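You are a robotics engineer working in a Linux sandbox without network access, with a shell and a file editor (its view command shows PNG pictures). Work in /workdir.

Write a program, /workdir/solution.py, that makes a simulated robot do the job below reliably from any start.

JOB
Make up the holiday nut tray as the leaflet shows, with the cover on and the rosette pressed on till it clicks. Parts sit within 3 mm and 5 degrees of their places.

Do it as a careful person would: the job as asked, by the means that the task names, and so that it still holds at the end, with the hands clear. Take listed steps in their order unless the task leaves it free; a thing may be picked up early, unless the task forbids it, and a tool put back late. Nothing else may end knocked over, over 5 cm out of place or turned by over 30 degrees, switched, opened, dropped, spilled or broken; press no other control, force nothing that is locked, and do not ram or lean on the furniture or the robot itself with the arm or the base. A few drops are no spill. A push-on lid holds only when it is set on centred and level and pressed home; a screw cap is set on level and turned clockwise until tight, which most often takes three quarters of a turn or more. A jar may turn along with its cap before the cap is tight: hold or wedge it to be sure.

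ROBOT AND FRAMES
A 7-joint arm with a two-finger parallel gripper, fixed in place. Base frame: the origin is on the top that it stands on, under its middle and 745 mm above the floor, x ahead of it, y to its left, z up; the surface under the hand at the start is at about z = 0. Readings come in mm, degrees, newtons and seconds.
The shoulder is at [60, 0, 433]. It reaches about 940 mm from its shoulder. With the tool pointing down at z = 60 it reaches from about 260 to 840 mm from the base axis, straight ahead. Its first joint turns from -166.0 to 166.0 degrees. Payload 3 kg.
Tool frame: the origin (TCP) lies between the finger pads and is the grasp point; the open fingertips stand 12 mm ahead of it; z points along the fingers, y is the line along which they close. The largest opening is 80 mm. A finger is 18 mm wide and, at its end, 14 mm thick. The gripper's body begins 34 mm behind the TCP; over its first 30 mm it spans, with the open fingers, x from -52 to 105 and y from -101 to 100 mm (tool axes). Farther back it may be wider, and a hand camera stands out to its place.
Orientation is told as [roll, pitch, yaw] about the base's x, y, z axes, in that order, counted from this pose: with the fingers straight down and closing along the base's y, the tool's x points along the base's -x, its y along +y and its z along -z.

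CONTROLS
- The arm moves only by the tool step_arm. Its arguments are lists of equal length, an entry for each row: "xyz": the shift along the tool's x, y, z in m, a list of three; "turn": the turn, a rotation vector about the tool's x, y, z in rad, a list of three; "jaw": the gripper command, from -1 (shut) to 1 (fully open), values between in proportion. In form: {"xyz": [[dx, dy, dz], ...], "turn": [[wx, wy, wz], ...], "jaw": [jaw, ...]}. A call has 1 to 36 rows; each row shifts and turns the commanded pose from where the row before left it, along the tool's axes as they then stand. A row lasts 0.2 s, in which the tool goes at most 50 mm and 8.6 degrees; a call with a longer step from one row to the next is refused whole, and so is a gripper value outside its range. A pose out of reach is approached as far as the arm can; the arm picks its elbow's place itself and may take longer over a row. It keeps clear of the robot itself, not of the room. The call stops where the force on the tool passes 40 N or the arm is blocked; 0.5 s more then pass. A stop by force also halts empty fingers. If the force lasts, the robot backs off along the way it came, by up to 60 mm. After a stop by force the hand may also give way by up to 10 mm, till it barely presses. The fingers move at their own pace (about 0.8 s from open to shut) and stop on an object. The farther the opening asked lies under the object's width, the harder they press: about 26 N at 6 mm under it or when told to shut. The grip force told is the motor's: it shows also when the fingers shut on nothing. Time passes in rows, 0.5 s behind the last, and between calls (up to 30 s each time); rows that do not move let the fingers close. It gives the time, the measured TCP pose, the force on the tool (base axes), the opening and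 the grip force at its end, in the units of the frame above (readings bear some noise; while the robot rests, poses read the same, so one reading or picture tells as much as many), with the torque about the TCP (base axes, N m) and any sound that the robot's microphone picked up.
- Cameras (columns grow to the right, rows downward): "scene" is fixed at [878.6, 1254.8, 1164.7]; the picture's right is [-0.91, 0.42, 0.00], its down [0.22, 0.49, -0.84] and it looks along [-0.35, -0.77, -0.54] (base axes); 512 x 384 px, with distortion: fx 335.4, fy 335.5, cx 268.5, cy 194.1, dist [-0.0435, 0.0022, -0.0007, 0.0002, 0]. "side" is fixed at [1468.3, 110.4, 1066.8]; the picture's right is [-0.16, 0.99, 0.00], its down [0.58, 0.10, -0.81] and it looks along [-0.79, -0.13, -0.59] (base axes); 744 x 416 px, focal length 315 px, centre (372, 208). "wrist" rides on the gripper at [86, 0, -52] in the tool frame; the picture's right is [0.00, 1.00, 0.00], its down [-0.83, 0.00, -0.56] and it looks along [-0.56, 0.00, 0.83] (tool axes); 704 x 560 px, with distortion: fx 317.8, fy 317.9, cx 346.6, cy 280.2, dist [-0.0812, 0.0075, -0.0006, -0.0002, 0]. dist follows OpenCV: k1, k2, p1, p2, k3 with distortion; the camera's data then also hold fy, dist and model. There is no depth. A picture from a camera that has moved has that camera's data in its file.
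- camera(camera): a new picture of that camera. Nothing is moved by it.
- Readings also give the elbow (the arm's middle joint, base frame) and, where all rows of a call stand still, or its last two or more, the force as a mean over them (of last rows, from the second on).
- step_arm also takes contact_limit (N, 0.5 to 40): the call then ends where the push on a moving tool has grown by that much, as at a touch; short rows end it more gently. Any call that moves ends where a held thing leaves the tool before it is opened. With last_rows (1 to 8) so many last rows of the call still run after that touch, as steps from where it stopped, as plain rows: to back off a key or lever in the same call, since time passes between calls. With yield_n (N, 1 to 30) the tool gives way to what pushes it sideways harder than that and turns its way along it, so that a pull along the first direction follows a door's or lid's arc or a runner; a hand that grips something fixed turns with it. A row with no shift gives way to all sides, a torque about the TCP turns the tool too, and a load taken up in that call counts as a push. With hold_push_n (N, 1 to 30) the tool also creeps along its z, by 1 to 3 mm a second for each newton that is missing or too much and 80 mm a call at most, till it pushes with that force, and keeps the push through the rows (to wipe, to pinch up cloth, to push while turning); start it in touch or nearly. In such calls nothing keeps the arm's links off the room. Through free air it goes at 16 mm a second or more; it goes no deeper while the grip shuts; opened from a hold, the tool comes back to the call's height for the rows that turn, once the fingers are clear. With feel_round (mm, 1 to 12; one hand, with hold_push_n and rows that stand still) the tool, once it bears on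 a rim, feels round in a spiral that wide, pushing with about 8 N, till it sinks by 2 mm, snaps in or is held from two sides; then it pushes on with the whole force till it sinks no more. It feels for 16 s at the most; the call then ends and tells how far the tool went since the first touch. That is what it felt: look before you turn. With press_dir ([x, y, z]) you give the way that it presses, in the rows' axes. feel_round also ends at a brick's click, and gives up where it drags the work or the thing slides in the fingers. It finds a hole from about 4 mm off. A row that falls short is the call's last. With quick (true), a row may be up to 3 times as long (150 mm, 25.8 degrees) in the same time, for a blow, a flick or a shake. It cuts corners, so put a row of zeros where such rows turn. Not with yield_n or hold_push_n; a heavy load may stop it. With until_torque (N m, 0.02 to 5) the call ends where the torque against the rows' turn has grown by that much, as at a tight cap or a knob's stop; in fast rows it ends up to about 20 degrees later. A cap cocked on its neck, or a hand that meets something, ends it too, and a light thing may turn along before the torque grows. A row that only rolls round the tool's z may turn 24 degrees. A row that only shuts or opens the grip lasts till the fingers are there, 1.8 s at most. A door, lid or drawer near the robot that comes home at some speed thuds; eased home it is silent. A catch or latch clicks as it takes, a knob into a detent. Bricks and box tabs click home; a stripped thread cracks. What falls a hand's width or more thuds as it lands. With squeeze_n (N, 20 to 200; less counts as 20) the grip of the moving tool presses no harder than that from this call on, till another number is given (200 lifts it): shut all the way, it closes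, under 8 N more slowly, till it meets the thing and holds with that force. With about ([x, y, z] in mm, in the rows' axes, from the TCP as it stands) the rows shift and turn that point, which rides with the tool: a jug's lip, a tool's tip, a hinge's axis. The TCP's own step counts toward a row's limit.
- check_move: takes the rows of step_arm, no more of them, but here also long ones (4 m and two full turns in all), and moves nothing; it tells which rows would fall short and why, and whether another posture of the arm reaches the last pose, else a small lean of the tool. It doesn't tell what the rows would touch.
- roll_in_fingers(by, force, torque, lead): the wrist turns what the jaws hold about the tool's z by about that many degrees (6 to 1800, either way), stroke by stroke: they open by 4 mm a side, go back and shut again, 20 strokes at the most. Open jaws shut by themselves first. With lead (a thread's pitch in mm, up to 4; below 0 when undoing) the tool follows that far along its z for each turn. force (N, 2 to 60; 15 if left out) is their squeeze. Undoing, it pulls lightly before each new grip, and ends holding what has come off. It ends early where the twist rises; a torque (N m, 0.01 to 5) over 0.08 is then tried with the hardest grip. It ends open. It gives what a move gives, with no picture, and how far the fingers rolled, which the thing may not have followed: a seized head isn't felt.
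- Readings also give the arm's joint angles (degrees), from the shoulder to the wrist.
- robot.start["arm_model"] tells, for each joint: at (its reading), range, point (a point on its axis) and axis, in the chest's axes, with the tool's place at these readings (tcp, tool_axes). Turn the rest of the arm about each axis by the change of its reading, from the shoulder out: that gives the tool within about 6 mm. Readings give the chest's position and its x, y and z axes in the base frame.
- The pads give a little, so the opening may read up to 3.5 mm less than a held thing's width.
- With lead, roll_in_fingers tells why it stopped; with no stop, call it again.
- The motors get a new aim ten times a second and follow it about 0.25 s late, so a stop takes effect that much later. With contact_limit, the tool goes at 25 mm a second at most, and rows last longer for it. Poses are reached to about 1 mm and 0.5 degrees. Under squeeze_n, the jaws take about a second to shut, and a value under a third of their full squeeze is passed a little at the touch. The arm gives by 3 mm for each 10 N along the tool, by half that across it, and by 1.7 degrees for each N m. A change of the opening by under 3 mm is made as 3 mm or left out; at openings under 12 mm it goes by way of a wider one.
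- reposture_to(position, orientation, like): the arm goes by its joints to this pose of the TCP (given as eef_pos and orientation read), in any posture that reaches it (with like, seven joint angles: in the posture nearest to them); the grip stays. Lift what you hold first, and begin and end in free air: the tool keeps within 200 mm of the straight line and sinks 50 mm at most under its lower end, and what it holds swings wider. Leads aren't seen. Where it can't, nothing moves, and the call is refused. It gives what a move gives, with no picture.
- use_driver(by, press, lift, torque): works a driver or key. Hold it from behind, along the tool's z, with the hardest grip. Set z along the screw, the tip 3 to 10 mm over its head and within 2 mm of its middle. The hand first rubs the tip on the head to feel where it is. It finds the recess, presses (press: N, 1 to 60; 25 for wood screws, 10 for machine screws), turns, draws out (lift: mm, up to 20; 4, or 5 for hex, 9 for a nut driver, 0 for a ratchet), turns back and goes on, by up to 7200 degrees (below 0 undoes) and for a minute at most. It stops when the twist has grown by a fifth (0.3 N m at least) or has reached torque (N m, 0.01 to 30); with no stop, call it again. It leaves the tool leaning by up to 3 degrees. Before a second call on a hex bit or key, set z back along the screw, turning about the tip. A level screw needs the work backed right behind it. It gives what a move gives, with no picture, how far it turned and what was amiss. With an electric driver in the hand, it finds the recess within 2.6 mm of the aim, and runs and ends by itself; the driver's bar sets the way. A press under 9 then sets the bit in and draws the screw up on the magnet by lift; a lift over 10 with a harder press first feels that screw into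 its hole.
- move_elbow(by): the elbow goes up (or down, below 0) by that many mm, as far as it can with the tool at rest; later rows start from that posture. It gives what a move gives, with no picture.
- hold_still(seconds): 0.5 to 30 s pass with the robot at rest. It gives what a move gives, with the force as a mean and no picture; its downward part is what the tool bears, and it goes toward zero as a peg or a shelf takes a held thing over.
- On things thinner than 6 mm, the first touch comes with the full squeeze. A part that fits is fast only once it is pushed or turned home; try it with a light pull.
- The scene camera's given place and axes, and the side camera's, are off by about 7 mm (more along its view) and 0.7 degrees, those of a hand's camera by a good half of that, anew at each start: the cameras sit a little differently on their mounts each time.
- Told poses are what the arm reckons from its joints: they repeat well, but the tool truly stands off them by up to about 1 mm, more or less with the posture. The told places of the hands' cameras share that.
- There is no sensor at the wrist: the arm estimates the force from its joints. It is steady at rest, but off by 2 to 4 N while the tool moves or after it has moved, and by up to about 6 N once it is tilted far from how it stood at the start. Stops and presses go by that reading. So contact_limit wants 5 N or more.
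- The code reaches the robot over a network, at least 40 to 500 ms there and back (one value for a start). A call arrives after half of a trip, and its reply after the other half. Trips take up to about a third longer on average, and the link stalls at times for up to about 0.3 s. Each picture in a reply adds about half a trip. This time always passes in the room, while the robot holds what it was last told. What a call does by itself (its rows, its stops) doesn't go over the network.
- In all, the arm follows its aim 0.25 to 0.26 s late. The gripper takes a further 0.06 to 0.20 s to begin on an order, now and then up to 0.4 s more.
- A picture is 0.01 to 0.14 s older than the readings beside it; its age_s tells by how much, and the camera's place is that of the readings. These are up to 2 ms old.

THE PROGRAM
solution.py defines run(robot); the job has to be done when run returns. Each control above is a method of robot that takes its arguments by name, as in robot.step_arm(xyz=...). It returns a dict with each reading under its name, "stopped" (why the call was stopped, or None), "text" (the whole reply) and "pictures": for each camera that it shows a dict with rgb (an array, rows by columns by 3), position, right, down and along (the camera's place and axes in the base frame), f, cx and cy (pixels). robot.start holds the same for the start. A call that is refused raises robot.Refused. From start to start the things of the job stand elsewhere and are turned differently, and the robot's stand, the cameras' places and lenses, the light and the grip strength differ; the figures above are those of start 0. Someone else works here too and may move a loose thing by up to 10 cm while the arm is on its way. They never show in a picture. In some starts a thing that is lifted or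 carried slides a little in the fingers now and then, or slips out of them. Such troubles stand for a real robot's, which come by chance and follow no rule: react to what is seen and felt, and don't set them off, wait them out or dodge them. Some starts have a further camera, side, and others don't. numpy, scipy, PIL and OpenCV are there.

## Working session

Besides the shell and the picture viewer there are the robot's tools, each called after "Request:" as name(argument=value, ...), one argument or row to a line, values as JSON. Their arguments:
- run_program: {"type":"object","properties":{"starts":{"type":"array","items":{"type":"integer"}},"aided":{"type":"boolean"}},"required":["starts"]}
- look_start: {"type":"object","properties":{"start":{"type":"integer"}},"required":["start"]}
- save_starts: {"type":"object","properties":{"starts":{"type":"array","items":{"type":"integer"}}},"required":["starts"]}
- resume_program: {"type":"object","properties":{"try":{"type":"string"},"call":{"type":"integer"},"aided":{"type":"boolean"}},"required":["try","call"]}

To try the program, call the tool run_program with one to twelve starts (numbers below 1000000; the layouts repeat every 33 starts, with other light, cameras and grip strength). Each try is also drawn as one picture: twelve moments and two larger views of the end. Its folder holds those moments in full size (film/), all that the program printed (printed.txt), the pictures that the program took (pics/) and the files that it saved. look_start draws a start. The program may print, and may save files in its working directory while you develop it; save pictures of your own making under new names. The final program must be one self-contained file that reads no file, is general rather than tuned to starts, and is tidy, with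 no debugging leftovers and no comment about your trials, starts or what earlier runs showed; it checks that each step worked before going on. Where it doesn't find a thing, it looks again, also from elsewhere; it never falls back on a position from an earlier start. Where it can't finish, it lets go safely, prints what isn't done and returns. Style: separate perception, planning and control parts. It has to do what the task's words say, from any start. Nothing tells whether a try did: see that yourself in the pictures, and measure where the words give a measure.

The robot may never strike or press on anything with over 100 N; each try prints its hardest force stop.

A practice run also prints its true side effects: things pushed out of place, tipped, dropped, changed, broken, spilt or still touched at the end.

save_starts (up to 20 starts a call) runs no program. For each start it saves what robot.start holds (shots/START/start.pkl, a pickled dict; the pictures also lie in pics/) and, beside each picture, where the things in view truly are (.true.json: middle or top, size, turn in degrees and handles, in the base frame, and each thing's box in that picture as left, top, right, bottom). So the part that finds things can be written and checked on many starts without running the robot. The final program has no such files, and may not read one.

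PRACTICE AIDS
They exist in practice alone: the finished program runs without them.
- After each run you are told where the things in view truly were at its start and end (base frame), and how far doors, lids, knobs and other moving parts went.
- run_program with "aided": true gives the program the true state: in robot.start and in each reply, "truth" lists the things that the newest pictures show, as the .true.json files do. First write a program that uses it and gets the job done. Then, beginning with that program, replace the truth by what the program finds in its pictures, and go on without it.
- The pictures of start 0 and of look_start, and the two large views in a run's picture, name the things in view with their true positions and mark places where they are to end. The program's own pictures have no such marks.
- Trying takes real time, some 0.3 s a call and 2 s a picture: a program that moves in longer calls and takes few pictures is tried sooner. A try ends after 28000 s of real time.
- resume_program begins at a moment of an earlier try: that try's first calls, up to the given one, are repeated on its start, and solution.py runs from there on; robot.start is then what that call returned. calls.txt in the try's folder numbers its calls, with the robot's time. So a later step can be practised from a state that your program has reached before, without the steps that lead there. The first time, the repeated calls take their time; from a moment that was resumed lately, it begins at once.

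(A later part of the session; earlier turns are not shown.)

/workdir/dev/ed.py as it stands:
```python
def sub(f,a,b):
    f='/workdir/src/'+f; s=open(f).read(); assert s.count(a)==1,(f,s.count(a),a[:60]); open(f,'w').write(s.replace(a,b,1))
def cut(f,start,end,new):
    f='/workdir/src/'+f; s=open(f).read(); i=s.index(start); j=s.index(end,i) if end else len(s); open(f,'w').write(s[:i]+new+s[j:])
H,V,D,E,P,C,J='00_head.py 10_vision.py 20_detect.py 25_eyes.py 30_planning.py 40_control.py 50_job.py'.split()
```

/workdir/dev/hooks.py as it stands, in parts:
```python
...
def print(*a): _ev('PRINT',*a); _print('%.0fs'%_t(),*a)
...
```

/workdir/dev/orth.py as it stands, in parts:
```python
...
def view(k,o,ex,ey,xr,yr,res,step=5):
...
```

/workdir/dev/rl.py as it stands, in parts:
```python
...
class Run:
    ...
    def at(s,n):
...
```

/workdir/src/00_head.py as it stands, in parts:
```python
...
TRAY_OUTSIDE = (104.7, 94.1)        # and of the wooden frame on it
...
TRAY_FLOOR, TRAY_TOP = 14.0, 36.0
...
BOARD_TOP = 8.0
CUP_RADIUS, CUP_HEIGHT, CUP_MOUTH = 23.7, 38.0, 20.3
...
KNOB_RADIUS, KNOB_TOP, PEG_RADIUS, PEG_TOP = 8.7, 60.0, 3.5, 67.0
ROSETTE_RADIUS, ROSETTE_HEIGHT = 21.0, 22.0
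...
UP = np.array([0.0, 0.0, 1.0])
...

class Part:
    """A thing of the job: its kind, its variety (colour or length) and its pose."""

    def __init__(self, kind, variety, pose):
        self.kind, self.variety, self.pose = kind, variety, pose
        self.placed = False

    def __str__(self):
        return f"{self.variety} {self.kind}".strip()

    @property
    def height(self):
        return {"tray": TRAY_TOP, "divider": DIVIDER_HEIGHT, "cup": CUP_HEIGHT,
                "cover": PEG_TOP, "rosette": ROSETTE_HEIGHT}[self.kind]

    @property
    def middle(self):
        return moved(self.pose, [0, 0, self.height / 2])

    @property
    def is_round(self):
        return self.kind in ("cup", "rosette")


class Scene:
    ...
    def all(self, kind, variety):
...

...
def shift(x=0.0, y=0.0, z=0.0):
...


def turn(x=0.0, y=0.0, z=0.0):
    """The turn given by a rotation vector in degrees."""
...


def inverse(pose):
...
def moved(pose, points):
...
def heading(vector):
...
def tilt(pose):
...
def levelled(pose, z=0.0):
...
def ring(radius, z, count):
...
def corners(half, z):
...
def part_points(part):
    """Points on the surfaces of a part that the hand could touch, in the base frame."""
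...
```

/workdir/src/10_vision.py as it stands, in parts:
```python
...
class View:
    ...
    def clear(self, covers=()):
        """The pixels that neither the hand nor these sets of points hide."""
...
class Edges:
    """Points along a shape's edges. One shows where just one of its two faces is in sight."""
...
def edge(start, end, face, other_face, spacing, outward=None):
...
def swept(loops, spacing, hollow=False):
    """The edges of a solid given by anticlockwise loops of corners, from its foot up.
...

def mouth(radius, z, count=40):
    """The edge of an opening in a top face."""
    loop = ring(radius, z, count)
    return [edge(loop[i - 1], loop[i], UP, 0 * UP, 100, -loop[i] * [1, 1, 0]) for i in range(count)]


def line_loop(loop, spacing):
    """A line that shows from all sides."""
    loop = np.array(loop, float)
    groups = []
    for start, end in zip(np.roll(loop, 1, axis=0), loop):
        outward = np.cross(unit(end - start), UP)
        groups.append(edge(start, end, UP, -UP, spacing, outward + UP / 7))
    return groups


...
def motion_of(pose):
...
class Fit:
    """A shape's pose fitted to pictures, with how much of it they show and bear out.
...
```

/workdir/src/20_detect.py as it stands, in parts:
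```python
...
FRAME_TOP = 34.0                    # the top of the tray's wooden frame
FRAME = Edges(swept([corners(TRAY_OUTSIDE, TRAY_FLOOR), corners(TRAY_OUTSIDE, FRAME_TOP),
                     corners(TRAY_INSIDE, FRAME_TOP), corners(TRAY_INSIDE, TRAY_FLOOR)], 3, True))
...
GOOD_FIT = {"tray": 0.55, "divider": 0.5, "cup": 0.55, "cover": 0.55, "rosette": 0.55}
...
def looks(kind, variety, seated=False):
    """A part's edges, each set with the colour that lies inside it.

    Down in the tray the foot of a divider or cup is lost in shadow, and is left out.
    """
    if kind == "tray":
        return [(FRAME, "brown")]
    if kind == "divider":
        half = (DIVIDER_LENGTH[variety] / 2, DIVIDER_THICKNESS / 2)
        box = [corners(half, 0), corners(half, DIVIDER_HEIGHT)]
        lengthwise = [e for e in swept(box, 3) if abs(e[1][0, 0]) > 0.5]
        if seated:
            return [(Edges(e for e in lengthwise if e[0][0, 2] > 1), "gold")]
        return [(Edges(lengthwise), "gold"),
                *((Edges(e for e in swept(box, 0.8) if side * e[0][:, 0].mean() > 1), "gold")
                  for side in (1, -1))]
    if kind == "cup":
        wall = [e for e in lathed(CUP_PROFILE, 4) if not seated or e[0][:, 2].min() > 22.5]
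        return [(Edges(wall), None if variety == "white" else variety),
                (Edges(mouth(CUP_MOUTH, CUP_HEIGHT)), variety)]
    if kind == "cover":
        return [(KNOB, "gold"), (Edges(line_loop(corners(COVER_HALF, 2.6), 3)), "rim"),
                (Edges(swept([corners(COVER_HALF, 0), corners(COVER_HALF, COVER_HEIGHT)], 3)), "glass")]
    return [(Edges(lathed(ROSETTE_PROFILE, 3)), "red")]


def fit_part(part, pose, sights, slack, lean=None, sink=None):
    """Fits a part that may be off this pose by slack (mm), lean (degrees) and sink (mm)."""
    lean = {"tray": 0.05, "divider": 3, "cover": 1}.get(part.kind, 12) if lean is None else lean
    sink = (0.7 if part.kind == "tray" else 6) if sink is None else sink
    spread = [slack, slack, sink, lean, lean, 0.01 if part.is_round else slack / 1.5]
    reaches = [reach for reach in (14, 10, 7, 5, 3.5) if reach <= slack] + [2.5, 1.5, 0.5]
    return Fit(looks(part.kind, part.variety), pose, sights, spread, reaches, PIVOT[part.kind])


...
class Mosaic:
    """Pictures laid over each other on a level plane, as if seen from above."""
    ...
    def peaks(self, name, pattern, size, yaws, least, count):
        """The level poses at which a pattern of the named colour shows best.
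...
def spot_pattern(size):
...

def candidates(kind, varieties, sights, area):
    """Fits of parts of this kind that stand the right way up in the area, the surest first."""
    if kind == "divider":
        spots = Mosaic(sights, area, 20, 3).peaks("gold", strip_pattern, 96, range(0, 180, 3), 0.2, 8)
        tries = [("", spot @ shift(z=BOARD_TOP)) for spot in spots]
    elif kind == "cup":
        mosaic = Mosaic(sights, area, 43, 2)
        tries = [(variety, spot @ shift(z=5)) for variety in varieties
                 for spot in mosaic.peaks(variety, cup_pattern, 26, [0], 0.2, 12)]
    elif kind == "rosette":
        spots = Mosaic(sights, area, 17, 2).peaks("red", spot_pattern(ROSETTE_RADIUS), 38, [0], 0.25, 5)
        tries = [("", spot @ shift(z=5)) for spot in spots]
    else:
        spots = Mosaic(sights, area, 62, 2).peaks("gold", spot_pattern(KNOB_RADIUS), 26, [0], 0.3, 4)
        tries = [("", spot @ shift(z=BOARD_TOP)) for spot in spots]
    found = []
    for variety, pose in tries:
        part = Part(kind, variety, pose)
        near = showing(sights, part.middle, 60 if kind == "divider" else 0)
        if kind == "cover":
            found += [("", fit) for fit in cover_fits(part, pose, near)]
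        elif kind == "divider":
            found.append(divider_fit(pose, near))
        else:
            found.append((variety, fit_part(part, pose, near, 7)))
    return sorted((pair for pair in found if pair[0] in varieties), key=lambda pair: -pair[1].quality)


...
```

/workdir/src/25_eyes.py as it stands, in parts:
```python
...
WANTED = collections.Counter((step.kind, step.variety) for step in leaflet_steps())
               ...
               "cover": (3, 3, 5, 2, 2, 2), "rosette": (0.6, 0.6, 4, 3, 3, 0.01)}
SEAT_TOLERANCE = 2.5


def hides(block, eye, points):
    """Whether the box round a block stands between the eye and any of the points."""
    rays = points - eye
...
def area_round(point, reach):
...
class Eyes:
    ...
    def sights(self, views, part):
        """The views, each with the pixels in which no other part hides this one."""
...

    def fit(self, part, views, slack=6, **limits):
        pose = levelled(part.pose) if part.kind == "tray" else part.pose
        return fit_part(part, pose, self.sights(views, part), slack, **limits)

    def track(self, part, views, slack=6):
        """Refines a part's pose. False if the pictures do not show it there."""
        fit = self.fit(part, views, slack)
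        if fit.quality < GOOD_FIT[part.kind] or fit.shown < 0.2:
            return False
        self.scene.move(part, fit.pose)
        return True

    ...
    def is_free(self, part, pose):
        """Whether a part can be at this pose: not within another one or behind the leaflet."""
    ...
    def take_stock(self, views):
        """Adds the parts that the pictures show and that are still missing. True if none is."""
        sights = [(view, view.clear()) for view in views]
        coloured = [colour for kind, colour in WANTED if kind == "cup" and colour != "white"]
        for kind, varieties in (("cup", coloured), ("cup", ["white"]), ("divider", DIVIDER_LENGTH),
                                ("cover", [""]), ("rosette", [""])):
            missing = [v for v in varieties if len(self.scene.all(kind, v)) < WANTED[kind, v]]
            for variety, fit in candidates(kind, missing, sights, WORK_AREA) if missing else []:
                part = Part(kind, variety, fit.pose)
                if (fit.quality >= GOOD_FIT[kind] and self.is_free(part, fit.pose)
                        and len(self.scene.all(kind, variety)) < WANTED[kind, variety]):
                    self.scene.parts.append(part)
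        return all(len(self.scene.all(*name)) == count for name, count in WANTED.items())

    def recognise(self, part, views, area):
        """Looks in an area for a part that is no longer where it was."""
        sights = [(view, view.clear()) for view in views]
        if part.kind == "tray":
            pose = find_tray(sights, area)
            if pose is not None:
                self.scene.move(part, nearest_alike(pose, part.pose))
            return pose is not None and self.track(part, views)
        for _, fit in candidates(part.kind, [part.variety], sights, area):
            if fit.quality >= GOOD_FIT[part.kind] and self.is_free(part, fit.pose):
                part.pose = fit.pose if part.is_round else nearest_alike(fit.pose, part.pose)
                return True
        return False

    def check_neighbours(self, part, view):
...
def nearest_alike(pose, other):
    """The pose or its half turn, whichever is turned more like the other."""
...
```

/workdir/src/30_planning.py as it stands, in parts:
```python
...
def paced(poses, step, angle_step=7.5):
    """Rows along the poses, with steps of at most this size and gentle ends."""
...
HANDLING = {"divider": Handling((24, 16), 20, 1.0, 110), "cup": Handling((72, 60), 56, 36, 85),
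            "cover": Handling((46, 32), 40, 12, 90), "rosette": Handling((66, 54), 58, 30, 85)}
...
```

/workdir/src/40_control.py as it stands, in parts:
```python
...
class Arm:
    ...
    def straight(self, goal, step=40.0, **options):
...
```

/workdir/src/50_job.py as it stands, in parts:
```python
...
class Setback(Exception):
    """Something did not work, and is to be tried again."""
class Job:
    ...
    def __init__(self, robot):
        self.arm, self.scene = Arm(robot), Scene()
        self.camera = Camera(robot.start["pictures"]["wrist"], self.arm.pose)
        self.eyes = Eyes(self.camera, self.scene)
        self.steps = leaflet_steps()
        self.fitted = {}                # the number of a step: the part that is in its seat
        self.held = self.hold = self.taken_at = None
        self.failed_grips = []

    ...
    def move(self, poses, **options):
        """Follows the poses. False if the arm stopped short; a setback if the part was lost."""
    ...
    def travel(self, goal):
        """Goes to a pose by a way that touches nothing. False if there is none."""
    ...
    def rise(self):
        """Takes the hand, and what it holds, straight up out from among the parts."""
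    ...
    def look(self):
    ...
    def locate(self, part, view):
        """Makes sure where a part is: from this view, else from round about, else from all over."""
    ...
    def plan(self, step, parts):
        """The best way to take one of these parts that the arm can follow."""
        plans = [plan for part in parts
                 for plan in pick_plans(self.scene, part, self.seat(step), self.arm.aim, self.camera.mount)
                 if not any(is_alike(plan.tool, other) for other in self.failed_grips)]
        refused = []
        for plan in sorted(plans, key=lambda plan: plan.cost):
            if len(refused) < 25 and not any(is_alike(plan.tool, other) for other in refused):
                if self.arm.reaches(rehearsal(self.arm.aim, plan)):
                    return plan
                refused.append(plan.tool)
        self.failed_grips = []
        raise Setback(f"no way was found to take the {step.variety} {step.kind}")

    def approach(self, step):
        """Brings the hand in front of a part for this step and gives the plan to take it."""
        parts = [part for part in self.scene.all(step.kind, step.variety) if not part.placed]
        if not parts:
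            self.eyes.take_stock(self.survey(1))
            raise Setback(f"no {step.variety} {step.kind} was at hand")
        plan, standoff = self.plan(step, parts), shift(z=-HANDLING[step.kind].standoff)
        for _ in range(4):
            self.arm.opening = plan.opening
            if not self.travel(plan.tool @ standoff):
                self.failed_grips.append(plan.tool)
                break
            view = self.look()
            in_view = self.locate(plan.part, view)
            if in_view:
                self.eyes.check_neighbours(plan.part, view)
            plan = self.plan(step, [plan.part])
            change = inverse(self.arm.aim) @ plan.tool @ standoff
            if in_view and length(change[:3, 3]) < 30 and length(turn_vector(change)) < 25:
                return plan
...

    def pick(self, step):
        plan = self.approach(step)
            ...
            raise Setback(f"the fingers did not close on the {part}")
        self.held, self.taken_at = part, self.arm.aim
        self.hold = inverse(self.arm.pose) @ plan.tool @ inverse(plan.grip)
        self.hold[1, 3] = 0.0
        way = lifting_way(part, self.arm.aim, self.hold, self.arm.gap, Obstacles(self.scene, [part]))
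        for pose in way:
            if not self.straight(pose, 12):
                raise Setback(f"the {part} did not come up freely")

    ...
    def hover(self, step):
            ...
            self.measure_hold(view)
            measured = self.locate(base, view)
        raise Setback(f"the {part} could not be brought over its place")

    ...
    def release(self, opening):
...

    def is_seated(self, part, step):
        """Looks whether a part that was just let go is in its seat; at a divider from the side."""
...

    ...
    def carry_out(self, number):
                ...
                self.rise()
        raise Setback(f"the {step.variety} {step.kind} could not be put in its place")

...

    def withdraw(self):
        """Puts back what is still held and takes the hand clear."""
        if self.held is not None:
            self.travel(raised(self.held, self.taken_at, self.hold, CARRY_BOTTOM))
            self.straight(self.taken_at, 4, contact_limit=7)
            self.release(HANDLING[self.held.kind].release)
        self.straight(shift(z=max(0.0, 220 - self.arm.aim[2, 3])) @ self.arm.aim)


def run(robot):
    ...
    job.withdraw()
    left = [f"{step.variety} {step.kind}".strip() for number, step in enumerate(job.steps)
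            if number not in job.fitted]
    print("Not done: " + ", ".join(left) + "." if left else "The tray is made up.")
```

View /workdir/pics/m.png

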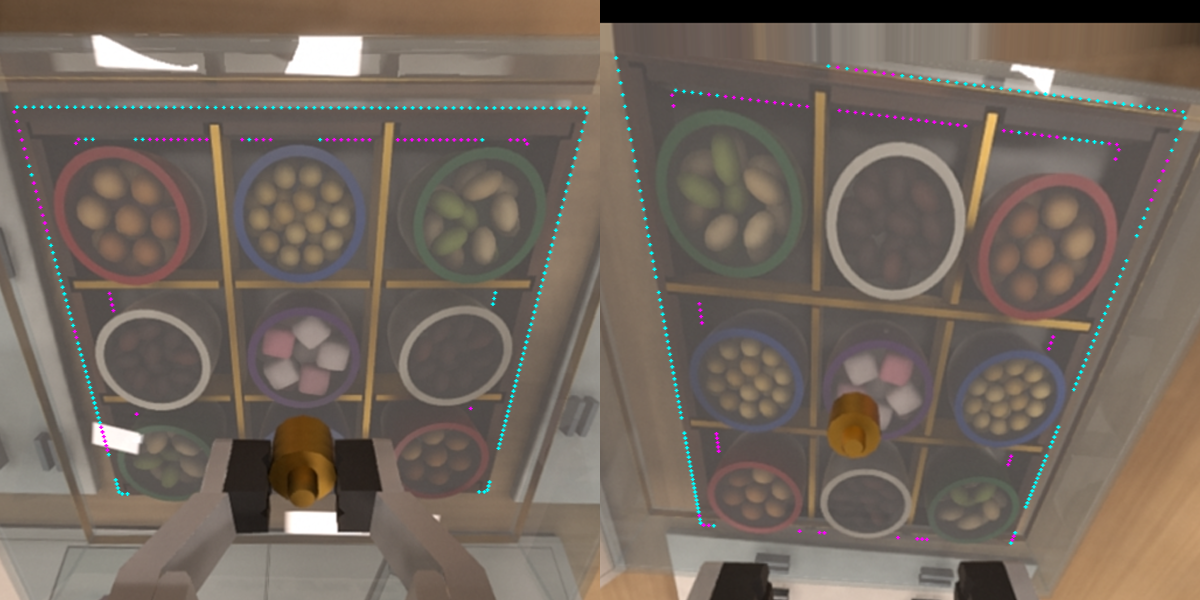

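```bash
cd /workdir/dev; python3 - <<'EOF'
from ed import *
cut(V,'def mouth(','def line_loop','''def mouth(radius, middle, count=40):
    """The edge of a round opening in a top face."""
    loop = ring(radius, 0, count)
    return [edge(loop[i - 1] + middle, loop[i] + middle, UP, 0 * UP, 100, -loop[i]) for i in range(count)]


''')
sub(D,'mouth(CUP_MOUTH, CUP_HEIGHT)','mouth(CUP_MOUTH, CUP_HEIGHT * UP)')
sub(D,'def fit_part(part, pose, sights, slack, lean=None, sink=None):','''def full_tray_looks(tray, cups):
    """The frame and the cups' mouths, which show through the cover's glass without their colours."""
    middles = [moved(inverse(tray.pose) @ cup.pose, CUP_HEIGHT * UP) for cup in cups]
    return [(FRAME, None), (Edges(e for middle in middles for e in mouth(CUP_MOUTH, middle, 24)), None)]


def fit_part(part, pose, sights, slack, lean=None, sink=None, shape=None):''')
sub(D,'return Fit(looks(part.kind, part.variety), pose,','return Fit(shape or looks(part.kind, part.variety), pose,')
cut(E,'    def fit(','    def track','''    def fit(self, part, views, slack=6):
        if part.kind != "tray":
            return fit_part(part, part.pose, self.sights(views, part), slack)
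        cups = [other for other in self.scene.parts if other.kind == "cup" and other.placed]
        if len(cups) < 9:
            return fit_part(part, levelled(part.pose), self.sights(views, part), slack)
        return fit_part(part, levelled(part.pose), [(view, view.clear()) for view in views], slack,
                        shape=full_tray_looks(part, cups))

''')
cut(D,'def candidates(','    found = []','''def candidates(kind, varieties, sights, area, floor=BOARD_TOP):
    """Fits of parts of this kind that stand on a floor of about this height, the surest first."""
    if kind == "divider":
        mosaic = Mosaic(sights, area, floor + 12, 3)
        tries = [("", spot) for spot in mosaic.peaks("gold", strip_pattern, 96, range(0, 180, 3), 0.2, 8)]
    elif kind == "cup":
        mosaic, floor = Mosaic(sights, area, floor + 35, 2), floor - 3
        tries = [(variety, spot) for variety in varieties
                 for spot in mosaic.peaks(variety, cup_pattern, 26, [0], 0.2, 12)]
    elif kind == "rosette":
        mosaic, floor = Mosaic(sights, area, floor + 9, 2), floor - 3
        tries = [("", spot) for spot in mosaic.peaks("red", spot_pattern(ROSETTE_RADIUS), 38, [0], 0.25, 5)]
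    else:
        mosaic = Mosaic(sights, area, floor + 54, 2)
        tries = [("", spot) for spot in mosaic.peaks("gold", spot_pattern(KNOB_RADIUS), 26, [0], 0.3, 4)]
''')
sub(D,'''    for variety, pose in tries:
        part = Part(kind, variety, pose)
''','''    for variety, spot in tries:
        pose = spot @ shift(z=floor)
        part = Part(kind, variety, pose)
''')
sub(E,'''        for _, fit in candidates(part.kind, [part.variety], sights, area):
            if fit.quality >= GOOD_FIT[part.kind] and self.is_free(part, fit.pose):
                part.pose = fit.pose if part.is_round else nearest_alike(fit.pose, part.pose)
                return True
        return False
''','''        fits = [fit for floor in FLOORS[part.kind]
                for _, fit in candidates(part.kind, [part.variety], sights, area, floor)
                if fit.quality >= GOOD_FIT[part.kind] and self.is_free(part, fit.pose)]
        if fits:
            pose = max(fits, key=lambda fit: fit.quality).pose
            part.pose = pose if part.is_round else nearest_alike(pose, part.pose)
        return bool(fits)
''')
sub(E,'''SEAT_TOLERANCE = 2.5
''','''SEAT_TOLERANCE = 2.5
# The heights at which a part that was moved or dropped is looked for.
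FLOORS = {"divider": (BOARD_TOP, TRAY_FLOOR), "cup": (BOARD_TOP, 22, TRAY_TOP),
          "cover": (5, 20, TRAY_TOP, 50), "rosette": (BOARD_TOP, 35, 60)}
''')
sub(J,'''            measured = self.locate(base, view)
''','''            if part.kind == "cover" and not self.eyes.track(base, [view]):
                self.put_back()
                self.locate(base, self.look())
                raise Setback("the tray had moved")
            measured = self.locate(base, view)
''')
cut(J,'    def withdraw','def run','''    def withdraw(self):
        """Puts back what is still held and takes the hand clear."""
        if self.held is not None:
            self.put_back()
        self.straight(shift(z=max(0.0, 220 - self.arm.aim[2, 3])) @ self.arm.aim)


''')
sub(J,'''    def is_seated(''','''    def put_back(self):
        """Sets the held part down where it was taken from."""
        part, hold = self.held, self.hold
        way = [pose @ inverse(hold) for pose in reversed(self.came_by)]
        if self.travel(way[0]):
            self.move(paced([self.arm.aim, *way[1:], shift(z=-3) @ way[-1]], 4), contact_limit=7)
        else:
            self.straight(shift(z=-part_points(part)[:, 2].min()) @ self.arm.aim, 4, contact_limit=7)
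        self.release(HANDLING[part.kind].release)
        self.rise()

    def is_seated(''')
sub(J,'self.held = self.hold = self.taken_at = None','self.held = self.hold = None    # the part in the hand, and its pose in the tool frame\n        self.came_by = []               # the poses by which it was lifted')
sub(J,'self.held, self.taken_at = part, self.arm.aim','self.held = part')
sub(J,'''        self.hold = inverse(self.arm.pose) @ plan.tool @ inverse(plan.grip)
        self.hold[1, 3] = 0.0
''','''        self.hold = inverse(plan.grip)
''')
sub(J,'''        for pose in way:
''','''        self.came_by = [pose @ self.hold for pose in [self.arm.aim, *way]]
        for pose in way:
''')
sub(J,'''        raise Setback(f"the {step.variety} {step.kind} could not''','''        raise Setback(f"the {name(step)} could not''')
sub(J,'to take the {step.variety} {step.kind}"','to take the {name(step)}"')
sub(J,'no {step.variety} {step.kind} was','no {name(step)} was')
sub(J,'''[f"{step.variety} {step.kind}".strip() for number, step in enumerate(job.steps)
            if number not in job.fitted]''','''[name(step) for number, step in enumerate(job.steps) if number not in job.fitted]''')
sub(H,'''        return f"{self.variety} {self.kind}".strip()
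''','''        return name(self)
''')
sub(H,'''class Part:''','''def name(thing):
    return f"{thing.variety} {thing.kind}".strip()


class Part:''')
sub(E,'for name, count in WANTED.items()','for sort, count in WANTED.items()')
sub(E,'self.scene.all(*name)','self.scene.all(*sort)')
from rl import *
R=Run('011_start6')
for n in (332,404):
    v,sc,e=R.at(n); tr=sc.tray; p0=tr.pose
    for off in ((0,0,0),(3,-2,1),(-4,3,-1.5),(25,0,0),(0,12,0),(64,0,0)):
        sc.move(tr,p0@shift(off[0],off[1])@turn(z=off[2])); f=e.fit(tr,[v])
        print(n,off,'q%.2f'%f.quality,np.round(f.scores,2),'shown %.2f'%f.shown,motion_of(inverse(p0)@f.pose)[[0,1,2,5]])
sc.move(tr,p0); c=sc.all('cover','')[0]; print(e.recognise(c,[v],area_round(c.middle,200)),c.middle,tilt(c.pose),heading(c.pose[:3,0]),[t for t in R.v[404]['truth'] if 'cover' in t['name']])
EOF
cat > /workdir/dev/judge.py <<'EOF'
EOF
cd ..; ./mk
```

```text
332 (0, 0, 0) q0.69 [0.56 0.81] shown 0.86 [ 0.33  0.23 -0.7   0.01]
332 (3, -2, 1) q0.69 [0.56 0.81] shown 0.86 [ 0.33  0.23 -0.7   0.01]
332 (-4, 3, -1.5) q0.36 [0.31 0.41] shown 0.86 [-0.86  1.99 -1.13 -1.36]
332 (25, 0, 0) q0.34 [0.45 0.23] shown 0.85 [26.35  0.37  0.45 -0.01]
332 (0, 12, 0) q0.29 [0.37 0.22] shown 0.84 [ 0.33 13.33 -0.76 -0.04]
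332 (64, 0, 0) q0.41 [0.36 0.46] shown 0.86 [61.9   0.46  1.13 -0.  ]
404 (0, 0, 0) q0.61 [0.51 0.72] shown 0.97 [-0.08 -0.45 -0.59 -0.01]
404 (3, -2, 1) q0.44 [0.52 0.37] shown 0.97 [ 2.22 -0.45 -0.65 -0.  ]
404 (-4, 3, -1.5) q0.41 [0.41 0.42] shown 0.99 [-3.92 -0.43 -0.63 -0.06]
404 (25, 0, 0) q0.35 [0.45 0.24] shown 0.84 [24.76 -0.44 -0.68 -0.03]
404 (0, 12, 0) q0.33 [0.31 0.36] shown 0.97 [ 0.78  9.67 -1.03 -0.6 ]
404 (64, 0, 0) q0.42 [0.4  0.44] shown 0.67 [61.73 -0.47 -0.62 -0.05]
True [470.65   0.39  70.12] 0.038143218238571135 -43.42601489991499 [{'name': 'tray cover', 'centre': [471.0, 0.0, 70.0], 'size': [217.0, 196.0, 67.0], 'yaw': -44.0, 'tilt': 0, 'foot_top_z': [36.0, 103.0]}]
1859 lines
```

```bash
cd /workdir/dev; python3 - <<'EOF'
from ed import *
sub(D,'''    return [(FRAME, None), (Edges(e for middle in middles for e in mouth(CUP_MOUTH, middle, 24)), None)]
''','''    outline = swept([corners(TRAY_OUTSIDE, TRAY_FLOOR), corners(TRAY_OUTSIDE, FRAME_TOP)], 3)
    mouths = [e for middle in middles for e in mouth(CUP_MOUTH, middle, 24)]
    return [(Edges(outline), None), (Edges(mouths), None)]
''')
from rl import *
R=Run('011_start6')
for n in (332,404):
    v,sc,e=R.at(n); tr=sc.tray; p0=tr.pose
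    for off in ((0,0,0),(3,-2,1),(25,0,0),(0,12,0),(64,0,0)):
        sc.move(tr,p0@shift(off[0],off[1])@turn(z=off[2])); f=e.fit(tr,[v])
        print(n,off,'q%.2f'%f.quality,np.round(f.scores,2),end='; ')
EOF
cd ..; ./mk
```

```text
332 (0, 0, 0) q0.83 [0.84 0.81]; 332 (3, -2, 1) q0.83 [0.84 0.81]; 332 (25, 0, 0) q0.44 [0.65 0.22]; 332 (0, 12, 0) q0.39 [0.56 0.21]; 332 (64, 0, 0) q0.40 [0.48 0.33]; 404 (0, 0, 0) q0.76 [0.8  0.72]; 404 (3, -2, 1) q0.59 [0.76 0.42]; 404 (25, 0, 0) q0.45 [0.65 0.25]; 404 (0, 12, 0) q0.35 [0.36 0.33]; 404 (64, 0, 0) q0.51 [0.58 0.44]; 1861 lines
```

Request:
run_program(
  starts=[0,2,14,24],
  aided=true,
)

```text
start 0: the program ran to its end; ended at 783 s after 462 calls; force stops 0; side effects: none; picture: runs/012_start0/film.png
truly, at the start (base frame, mm): marble tray middle [460.0, 94.0, 18.0], turned -137.0 degrees; long divider middle [605.0, 229.0, 19.0], turned -45.0 degrees; short divider middle [381.0, -44.0, 19.0], turned -45.0 degrees; long divider middle [578.0, 202.0, 19.0], turned -45.0 degrees; short divider middle [354.0, -71.0, 19.0], turned -45.0 degrees; hazelnut cup middle [711.0, 335.0, 27.0], turned -135.0 degrees; chickpea cup middle [660.0, 413.0, 27.0], turned 52.0 degrees; pistachio cup middle [712.0, 482.0, 27.0], turned -148.0 degrees; raisin cup middle [550.0, 378.0, 25.0], turned -52.0 degrees; turkish delight cup middle [822.0, 345.0, 27.0], turned -90.0 degrees; raisin cup middle [795.0, 246.0, 27.0], turned 144.0 degrees; pistachio cup middle [768.0, 392.0, 27.0], turned -135.0 degrees; chickpea cup middle [615.0, 321.0, 27.0], turned -171.0 degrees; hazelnut cup middle [601.0, 493.0, 19.0], turned 143.0 degrees; tray cover middle [267.0, -204.0, 42.0], turned 133.0 degrees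; rosette middle [280.0, 57.0, 19.0], turned -135.0 degrees
truly, at the end (base frame, mm): marble tray middle [460.0, 94.0, 18.0], turned -137.0 degrees; long divider middle [479.0, 73.0, 25.0], turned 43.0 degrees; short divider middle [483.0, 116.0, 25.0], turned -47.0 degrees; long divider middle [441.0, 115.0, 25.0], turned -137.0 degrees; short divider middle [437.0, 72.0, 25.0], turned -47.0 degrees; hazelnut cup middle [373.0, 93.0, 33.0], turned 137.0 degrees; chickpea cup middle [499.0, 53.0, 33.0], turned 25.0 degrees; pistachio cup middle [450.0, 8.0, 33.0], turned -136.0 degrees; raisin cup middle [506.0, 138.0, 33.0], turned -70.0 degrees; turkish delight cup middle [460.0, 94.0, 33.0], turned 173.0 degrees; raisin cup middle [413.0, 52.0, 33.0], turned -174.0 degrees; pistachio cup middle [469.0, 179.0, 33.0], turned -163.0 degrees; chickpea cup middle [420.0, 135.0, 33.0], turned -178.0 degrees; hazelnut cup middle [545.0, 95.0, 33.0], turned 106.0 degrees; tray cover middle [461.0, 93.0, 48.0], turned -137.0 degrees; rosette middle [280.0, 41.0, 19.0], turned -137.0 degrees
235s Step 5: the fingers did not close on the red cup.
425s The purple cup does not sit right.
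595s The tray is not where it was; looking for it.
684s Step 15: the rosette caught on the way into its place.
694s Step 15: the rosette caught on the way into its place.
702s Step 15: the rosette caught on the way into its place.
711s Step 15: the rosette caught on the way into its place.
714s The cover is not where it was; looking for it.
737s Step 15: the cover was not found.
750s Step 15: the rosette caught on the way into its place.
759s Step 15: the rosette caught on the way into its place.
767s Step 15: the rosette caught on the way into its place.
768s Stopping: the rosette could not be put in its place.
783s Not done: rosette.

calls 462 pics 79 cpu 103

start 2: the program ran to its end; ended at 738 s after 536 calls; force stops 0; side effects: none; picture: runs/012_start2/film.png
truly, at the start (base frame, mm): marble tray middle [297.0, -57.0, 18.0], turned -168.0 degrees; long divider middle [316.0, 140.0, 19.0], turned 0.0 degrees; short divider middle [351.0, -212.0, 19.0], turned 0.0 degrees; long divider middle [316.0, 102.0, 19.0], turned 0.0 degrees; short divider middle [351.0, -250.0, 19.0], turned 0.0 degrees; hazelnut cup middle [316.0, 290.0, 27.0], turned -90.0 degrees; chickpea cup middle [218.0, 293.0, 27.0], turned -153.0 degrees; pistachio cup middle [401.0, 210.0, 27.0], turned -90.0 degrees; raisin cup middle [231.0, 210.0, 27.0], turned -90.0 degrees; turkish delight cup middle [467.0, 398.0, 24.0], turned -111.0 degrees; raisin cup middle [435.0, 310.0, 27.0], turned -170.0 degrees; pistachio cup middle [316.0, 370.0, 27.0], turned -90.0 degrees; chickpea cup middle [316.0, 210.0, 27.0], turned -90.0 degrees; hazelnut cup middle [88.0, 246.0, 19.0], turned -109.0 degrees; tray cover middle [316.0, -400.0, 42.0], turned -90.0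 degrees; rosette middle [185.0, -243.0, 19.0], turned 156.0 degrees
truly, at the end (base frame, mm): marble tray middle [315.0, -55.0, 18.0], turned -168.0 degrees; long divider middle [309.0, -27.0, 25.0], turned 12.0 degrees; short divider middle [346.0, -48.0, 25.0], turned 102.0 degrees; long divider middle [321.0, -83.0, 25.0], turned 12.0 degrees; short divider middle [283.0, -61.0, 25.0], turned 102.0 degrees; hazelnut cup middle [432.0, 36.0, 23.0], turned -84.0 degrees; chickpea cup middle [218.0, 293.0, 27.0], turned -153.0 degrees; pistachio cup middle [401.0, 210.0, 27.0], turned -90.0 degrees; raisin cup middle [231.0, 210.0, 27.0], turned -90.0 degrees; turkish delight cup middle [467.0, 398.0, 24.0], turned -112.0 degrees; raisin cup middle [435.0, 310.0, 27.0], turned -170.0 degrees; pistachio cup middle [316.0, 370.0, 27.0], turned -90.0 degrees; chickpea cup middle [316.0, 210.0, 27.0], turned -90.0 degrees; hazelnut cup middle [88.0, 246.0, 19.0], turned -109.0 degrees; tray cover middle [316.0, -400.0, 42.0], turned -90.0 degrees; rosette middle [185.0, -243.0, 19.0], turned 156.0 degrees
361s Step 5: the red cup slipped out of the fingers.
368s The red cup is not where it was; looking for it.
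416s Step 5: the red cup was not found.
425s The red cup is not where it was; looking for it.
469s Step 5: the red cup was not found.
478s The red cup is not where it was; looking for it.
522s Step 5: the red cup was not found.
531s The red cup is not where it was; looking for it.
576s Step 5: the red cup was not found.
584s The red cup is not where it was; looking for it.
628s Step 5: the red cup was not found.
637s The red cup is not where it was; looking for it.
681s Step 5: the red cup was not found.
690s The red cup is not where it was; looking for it.
734s Step 5: the red cup was not found.
737s Stopping: the red cup could not be put in its place.
738s Not done: red cup, blue cup, green cup, white cup, purple cup, white cup, green cup, blue cup, red cup, cover, rosette.

calls 536 pics 142 cpu 423

start 14: the program ran to its end; ended at 169 s after 94 calls; force stops 1, the hardest at 40 N; side effects: none; picture: runs/012_start14/film.png
truly, at the start (base frame, mm): marble tray middle [234.0, -185.0, 18.0], turned -136.0 degrees; long divider middle [393.0, -54.0, 19.0], turned -45.0 degrees; short divider middle [169.0, -327.0, 19.0], turned -45.0 degrees; long divider middle [366.0, -81.0, 19.0], turned -45.0 degrees; short divider middle [142.0, -354.0, 19.0], turned -45.0 degrees; hazelnut cup middle [489.0, 55.0, 27.0], turned -133.0 degrees; chickpea cup middle [329.0, 196.0, 19.0], turned -35.0 degrees; pistachio cup middle [503.0, -64.0, 27.0], turned -135.0 degrees; raisin cup middle [383.0, 68.0, 27.0], turned -7.0 degrees; turkish delight cup middle [656.0, 20.0, 27.0], turned 78.0 degrees; raisin cup middle [559.0, -8.0, 27.0], turned -135.0 degrees; pistachio cup middle [594.0, 98.0, 27.0], turned 90.0 degrees; chickpea cup middle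 [443.0, -4.0, 27.0], turned -135.0 degrees; hazelnut cup middle [474.0, 183.0, 27.0], turned -62.0 degrees; tray cover middle [11.0, -436.0, 42.0], turned -135.0 degrees; rosette middle [36.0, -231.0, 19.0], turned 84.0 degrees
truly, at the end (base frame, mm): marble tray middle [237.0, -188.0, 18.0], turned -137.0 degrees; long divider middle [393.0, -54.0, 19.0], turned -45.0 degrees; short divider middle [169.0, -327.0, 19.0], turned -45.0 degrees; long divider middle [256.0, -209.0, 25.0], turned -137.0 degrees; short divider middle [142.0, -354.0, 19.0], turned -45.0 degrees; hazelnut cup middle [489.0, 55.0, 27.0], turned -133.0 degrees; chickpea cup middle [329.0, 196.0, 19.0], turned -35.0 degrees; pistachio cup middle [503.0, -64.0, 27.0], turned -135.0 degrees; raisin cup middle [383.0, 68.0, 27.0], turned -7.0 degrees; turkish delight cup middle [656.0, 20.0, 27.0], turned 78.0 degrees; raisin cup middle [559.0, -8.0, 27.0], turned -135.0 degrees; pistachio cup middle [594.0, 98.0, 27.0], turned 90.0 degrees; chickpea cup middle [443.0, -4.0, 27.0], turned -135.0 degrees; hazelnut cup middle [474.0, 183.0, 27.0], turned -62.0 degrees; tray cover middle [11.0, -436.0, 42.0], turned -135.0 degrees; rosette middle [36.0, -231.0, 19.0], turned 84.0 degrees
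132s Step 1: the long divider caught on the way into its place.
157s Step 2: no way was found to take the long divider.
159s Step 2: no way was found to take the long divider.
160s Step 2: no way was found to take the long divider.
162s Step 2: no way was found to take the long divider.
163s Step 2: no way was found to take the long divider.
164s Step 2: no way was found to take the long divider.
165s Step 2: no way was found to take the long divider.
166s Step 2: no way was found to take the long divider.
168s Stopping: the long divider could not be put in its place.
169s Not done: long divider, short divider, short divider, red cup, blue cup, green cup, white cup, purple cup, white cup, green cup, blue cup, red cup, cover, rosette.

calls 94 pics 20 cpu 24

start 24: the program ran to its end; ended at 564 s after 381 calls; force stops 0; side effects: none; picture: runs/012_start24/film.png
truly, at the start (base frame, mm): marble tray middle [468.0, 85.0, 18.0], turned -133.0 degrees; long divider middle [605.0, 229.0, 19.0], turned -45.0 degrees; short divider middle [381.0, -45.0, 19.0], turned -45.0 degrees; long divider middle [578.0, 202.0, 19.0], turned -45.0 degrees; short divider middle [354.0, -71.0, 19.0], turned -45.0 degrees; hazelnut cup middle [711.0, 335.0, 27.0], turned -135.0 degrees; chickpea cup middle [656.0, 494.0, 23.0], turned 38.0 degrees; pistachio cup middle [735.0, 184.0, 27.0], turned 132.0 degrees; raisin cup middle [729.0, 455.0, 27.0], turned -111.0 degrees; turkish delight cup middle [828.0, 332.0, 27.0], turned -135.0 degrees; raisin cup middle [771.0, 275.0, 27.0], turned -135.0 degrees; pistachio cup middle [768.0, 392.0, 27.0], turned -135.0 degrees; chickpea cup middle [676.0, 256.0, 27.0], turned 136.0 degrees; hazelnut cup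 middle [630.0, 426.0, 27.0], turned 133.0 degrees; tray cover middle [223.0, -153.0, 42.0], turned -135.0 degrees; rosette middle [233.0, 64.0, 14.0], turned 17.0 degrees
truly, at the end (base frame, mm): marble tray middle [468.0, 85.0, 18.0], turned -133.0 degrees; long divider middle [489.0, 65.0, 25.0], turned 47.0 degrees; short divider middle [490.0, 108.0, 25.0], turned -43.0 degrees; long divider middle [447.0, 104.0, 25.0], turned -133.0 degrees; short divider middle [446.0, 61.0, 25.0], turned -43.0 degrees; hazelnut cup middle [382.0, 78.0, 33.0], turned 131.0 degrees; chickpea cup middle [427.0, 124.0, 33.0], turned 24.0 degrees; pistachio cup middle [465.0, 0.0, 33.0], turned 120.0 degrees; raisin cup middle [424.0, 39.0, 33.0], turned 176.0 degrees; turkish delight cup middle [468.0, 86.0, 33.0], turned 121.0 degrees; raisin cup middle [512.0, 132.0, 33.0], turned -148.0 degrees; pistachio cup middle [470.0, 171.0, 33.0], turned -168.0 degrees; chickpea cup middle [509.0, 47.0, 33.0], turned 124.0 degrees; hazelnut cup middle [553.0, 94.0, 33.0], turned 111.0 degrees; tray cover middle [467.0, 85.0, 48.0], turned -133.0 degrees; rosette middle [233.0, 64.0, 14.0], turned 17.0 degrees
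362s The purple cup does not sit right.
501s The tray is not where it was; looking for it.
555s Step 15: no way was found to take the rosette.
556s Step 15: no way was found to take the rosette.
557s Step 15: no way was found to take the rosette.
558s Step 15: no way was found to take the rosette.
559s Step 15: no way was found to take the rosette.
560s Step 15: no way was found to take the rosette.
561s Step 15: no way was found to take the rosette.
562s Step 15: no way was found to take the rosette.
563s Stopping: the rosette could not be put in its place.
564s Not done: rosette.

calls 381 pics 64 cpu 85
```

```bash
cd /workdir; cat > ev <<'EOF'
#!/bin/bash
# ev RUN t0 t1 [exclude]
awk -v a=$2 -v b=$3 '$1>=a && $1<=b' $(ls -d runs/*$1 | tail -1)/events.txt | grep -v -E "${4:-XXXX}" | sed 's/, /,/g; s/\.0\([],]\)/\1/g; s/-0\([],]\)/0\1/g; s/  */ /g; s/would fall short: row [0-9,]*/short/; s/ heard None//; s/stopped in //' | cut -c1-${W:-170}
EOF
chmod +x ev; ./ev 012_start0 222 250; echo; ./ev 012_start0 408 432;echo; ./ev 012_start0 585 695 "fit tray q0.[789]"
```

```text
 224.0 #135 fit red cup q0.94 [0.92,0.95] shown1.00 moved [0.3,1,1.7,-0.3,-0.6,0] err[0.4,0.5,0.2] tilt 0.5/0
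 224.0 #136 plan red cup cost20 [732,42,37,18,0,0] -> [496,11,51,21,0,0] 72
 235.1 #140 PRINT Step 5: the fingers did not close on the red cup.
 237.5 #142 plan red cup cost20 [732,42,37,18,0,0] -> [496,11,51,21,0,0] 72
 242.4 #145 fit red cup q0.04 [0,0.07] shown1.00 moved [-4,-3.2,-2.8,-1.3,1.7,0] err[-40,-52.2,-2.7] tilt 1.8/0
 242.4 #145 recognise red cup True 1 [637.9,542.5,20.1] err[-0.1,-0.5,1.1] tilt 0.7/0
 242.4 #146 plan red cup cost27 [793,43,40,17,-19,0] -> [496,11,53,11,-20,0] 72
 247.5 #149 fit red cup q0.86 [0.83,0.89] shown1.00 moved [0.5,0.7,-0.2,0,-0.1,0] err[0.4,0.2,0.9] tilt 0.6/0
 247.5 #150 plan red cup cost27 [794,43,40,17,-19,0] -> [496,11,53,11,-20,0] 72

 408.9 #238 hand purple cup q0.82 [0.79,0.84] slid [3.9,0.1,-5.4,0.1,-6.3,0] doubt [0.2,0.2,0.7,1.3,2.1,0] err[-0.3,2.4,-3.3] tilt 6.3/0 gap 44.0
 408.9 #238 fit tray q0.99 [0.99] shown0.49 moved [-0.6,0.2,-0.5,0,0,0.1] err[0.4,-0.1,-0.1] tilt 0.0/0 dyaw -0.4
 413.4 #241 stop row 5: contact [460.4,95.1,58.1] F [-1.7,-1,-0.5] gap 44.0
 421.7 #246 fit tray q0.96 [0.96] shown0.63 moved [-0.4,-0.6,0,0,0,-0.1] err[0.2,0.6,-0.1] tilt 0.0/0 dyaw -0.4
 421.7 #246 SITS purple cup False q0.82 [0.95,0.69] shown1.00 [2.4,2.2,0.3,-0.5,0.6,0] err[0.9,1.2,0.2] tilt 0.8/0
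 425.4 #249 fit tray q0.97 [0.97] shown0.55 moved [-0.4,0.4,-0.3,0,0,0] err[0.8,0.6,-0.4] tilt 0.0/0 dyaw -0.4
 425.4 #249 SITS purple cup False q0.77 [0.92,0.62] shown1.00 [2.1,2.3,0.3,0,0.8,0] err[1.5,1.3,-0.1] tilt 0.8/0
 425.4 #249 PRINT The purple cup does not sit right.
 425.4 #250 plan purple cup cost43 [411,13,52,-10,9,1] -> [412,13,52,-21,10,0] 72
 431.2 #253 fit purple cup q0.72 [0.88,0.57] shown0.95 moved [2.4,0.7,1.5,1.2,-2.6,0] err[0.5,0.1,1.4] tilt 2.2/0
 431.2 #254 plan purple cup cost40 [410,13,52,80,2,1] -> [412,13,51,79,0,0] 72

 595.2 #351 hand red cup q0.86 [0.91,0.81] slid [-1.6,0.3,1.5,0.3,0.7,0] doubt [0.3,0.3,0.2,0.5,0.2,0] err[1,-0.5,-0.1] tilt 0.9/1 gap 44.3
 595.2 #351 recognise tray False 1 [459.7,93.4,17.4] err[-0.3,-0.6,-0.6] tilt 0.0/0 dyaw -0.5
 595.2 #351 PRINT The tray is not where it was; looking for it.
 604.8 #357 recognise tray True 2 [460.2,93.6,18] err[0.2,-0.4,0] tilt 0.0/0 dyaw -0.4
 609.4 #360 hand red cup q0.91 [0.89,0.93] slid [0,-0.3,-0.4,-0.1,0.3,0] doubt [0.3,0.2,0.2,0.5,0.3,0] err[1,0.2,-0.5] tilt 0.6/0 gap 44.3
 615.1 #364 stop row 5: contact [374.3,93.6,50] F [-1.1,-0.2,-1.4] gap 44.3
 622.3 #369 SITS red cup True q0.95 [0.95,0.95] shown1.00 [-0.2,-1.4,0.4,-0.4,0.7,0] err[1,0.6,-0.3] tilt 0.8/0
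 622.3 #370 plan cover cost9 [290,-45,66,87,0,0] -> [411,13,72,119,0,0] 46
 627.7 #373 fit cover q0.89 [0.97,0.85,0.85] shown1.00 moved [-0.1,-0.9,1.1,-0.1,-0.2,-0.1] err[0.5,0.6,0] tilt 0.2/0 dyaw -0.4
 627.7 #374 plan cover cost8 [291,-44,67,87,0,0] -> [411,13,72,119,0,0] 46
 641.5 #381 hand cover q0.74 [0.72,0.67,0.84] slid [-0.3,-0.4,0,0.1,0.1,-0.4] doubt [0.2,0.1,0.1,0.1,0.1,0] err[0.3,-0.3,1.1] tilt 0.3/0 dyaw 0.0 gap 17.6
 646.0 #384 stop row 5: contact [461.3,93.8,73.5] F [-0.8,-0.2,-0.2] gap 17.6
 653.5 #389 SITS cover True q0.96 [0.97,0,0.95] shown0.63 [0.6,-0.3,-0.1,0.2,0.1,0.1] err[0,-0.6,-0.7] tilt 0.3/0 dyaw -0.5
 653.5 #390 plan rosette cost28 [227,14,21,-24,-1,1] -> [412,13,88,29,0,0] 66
 663.6 #393 fit rosette q0.75 [0.75] shown1.00 moved [3.1,0.8,-0.9,1,-2,0] err[2.1,0.1,-2] tilt 3.1/0
 663.6 #394 plan rosette cost26 [229,14,20,-4,-3,1] -> [412,13,88,29,0,0] 66
 667.1 #396 stop row 12: contact [281.2,56.2,21.4] F [-0.8,0.3,-0.3] gap 65.6
 678.0 #401 hand rosette q0.89 [0.89] slid [3.4,0.1,-1.4,-0.5,-1.1,0] doubt [0.7,0.2,0.4,0.7,1,0] err[3.7,0.7,-2.1] tilt 1.3/3 gap 40.0
 678.0 #401 fit cover q0.77 [0.8,0,0.73] shown0.22 moved [1.5,0.1,-0.1,0,-0.3,0] err[0.9,0.3,-0.8] tilt 0.3/0 dyaw -0.5
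 681.2 #404 stop row 12: contact [458.6,93.6,93.6] F [-1.3,-1.1,-1.8] gap 39.7
 684.4 #404 PRINT Step 15: the rosette caught on the way into its place.
 687.3 #408 hand rosette q0.87 [0.87] slid [0.2,-0.9,1.4,-1.8,-1.3,0] doubt [0.6,0.3,0.4,0.9,1.3,0] err[4.8,0.8,-2.2] tilt 1.5/5 gap 39.7
 687.3 #408 fit cover q0.76 [0.8,0,0.71] shown0.23 moved [0,-0.5,0.1,-0.1,0.2,0.1] err[1.3,0.1,-0.7] tilt 0.1/0 dyaw -0.4
 690.5 #411 stop row 12: contact [459,93.8,92.5] F [-0.8,0.7,2.3] gap 39.7
 693.8 #411 PRINT Step 15: the rosette caught on the way into its place.
```

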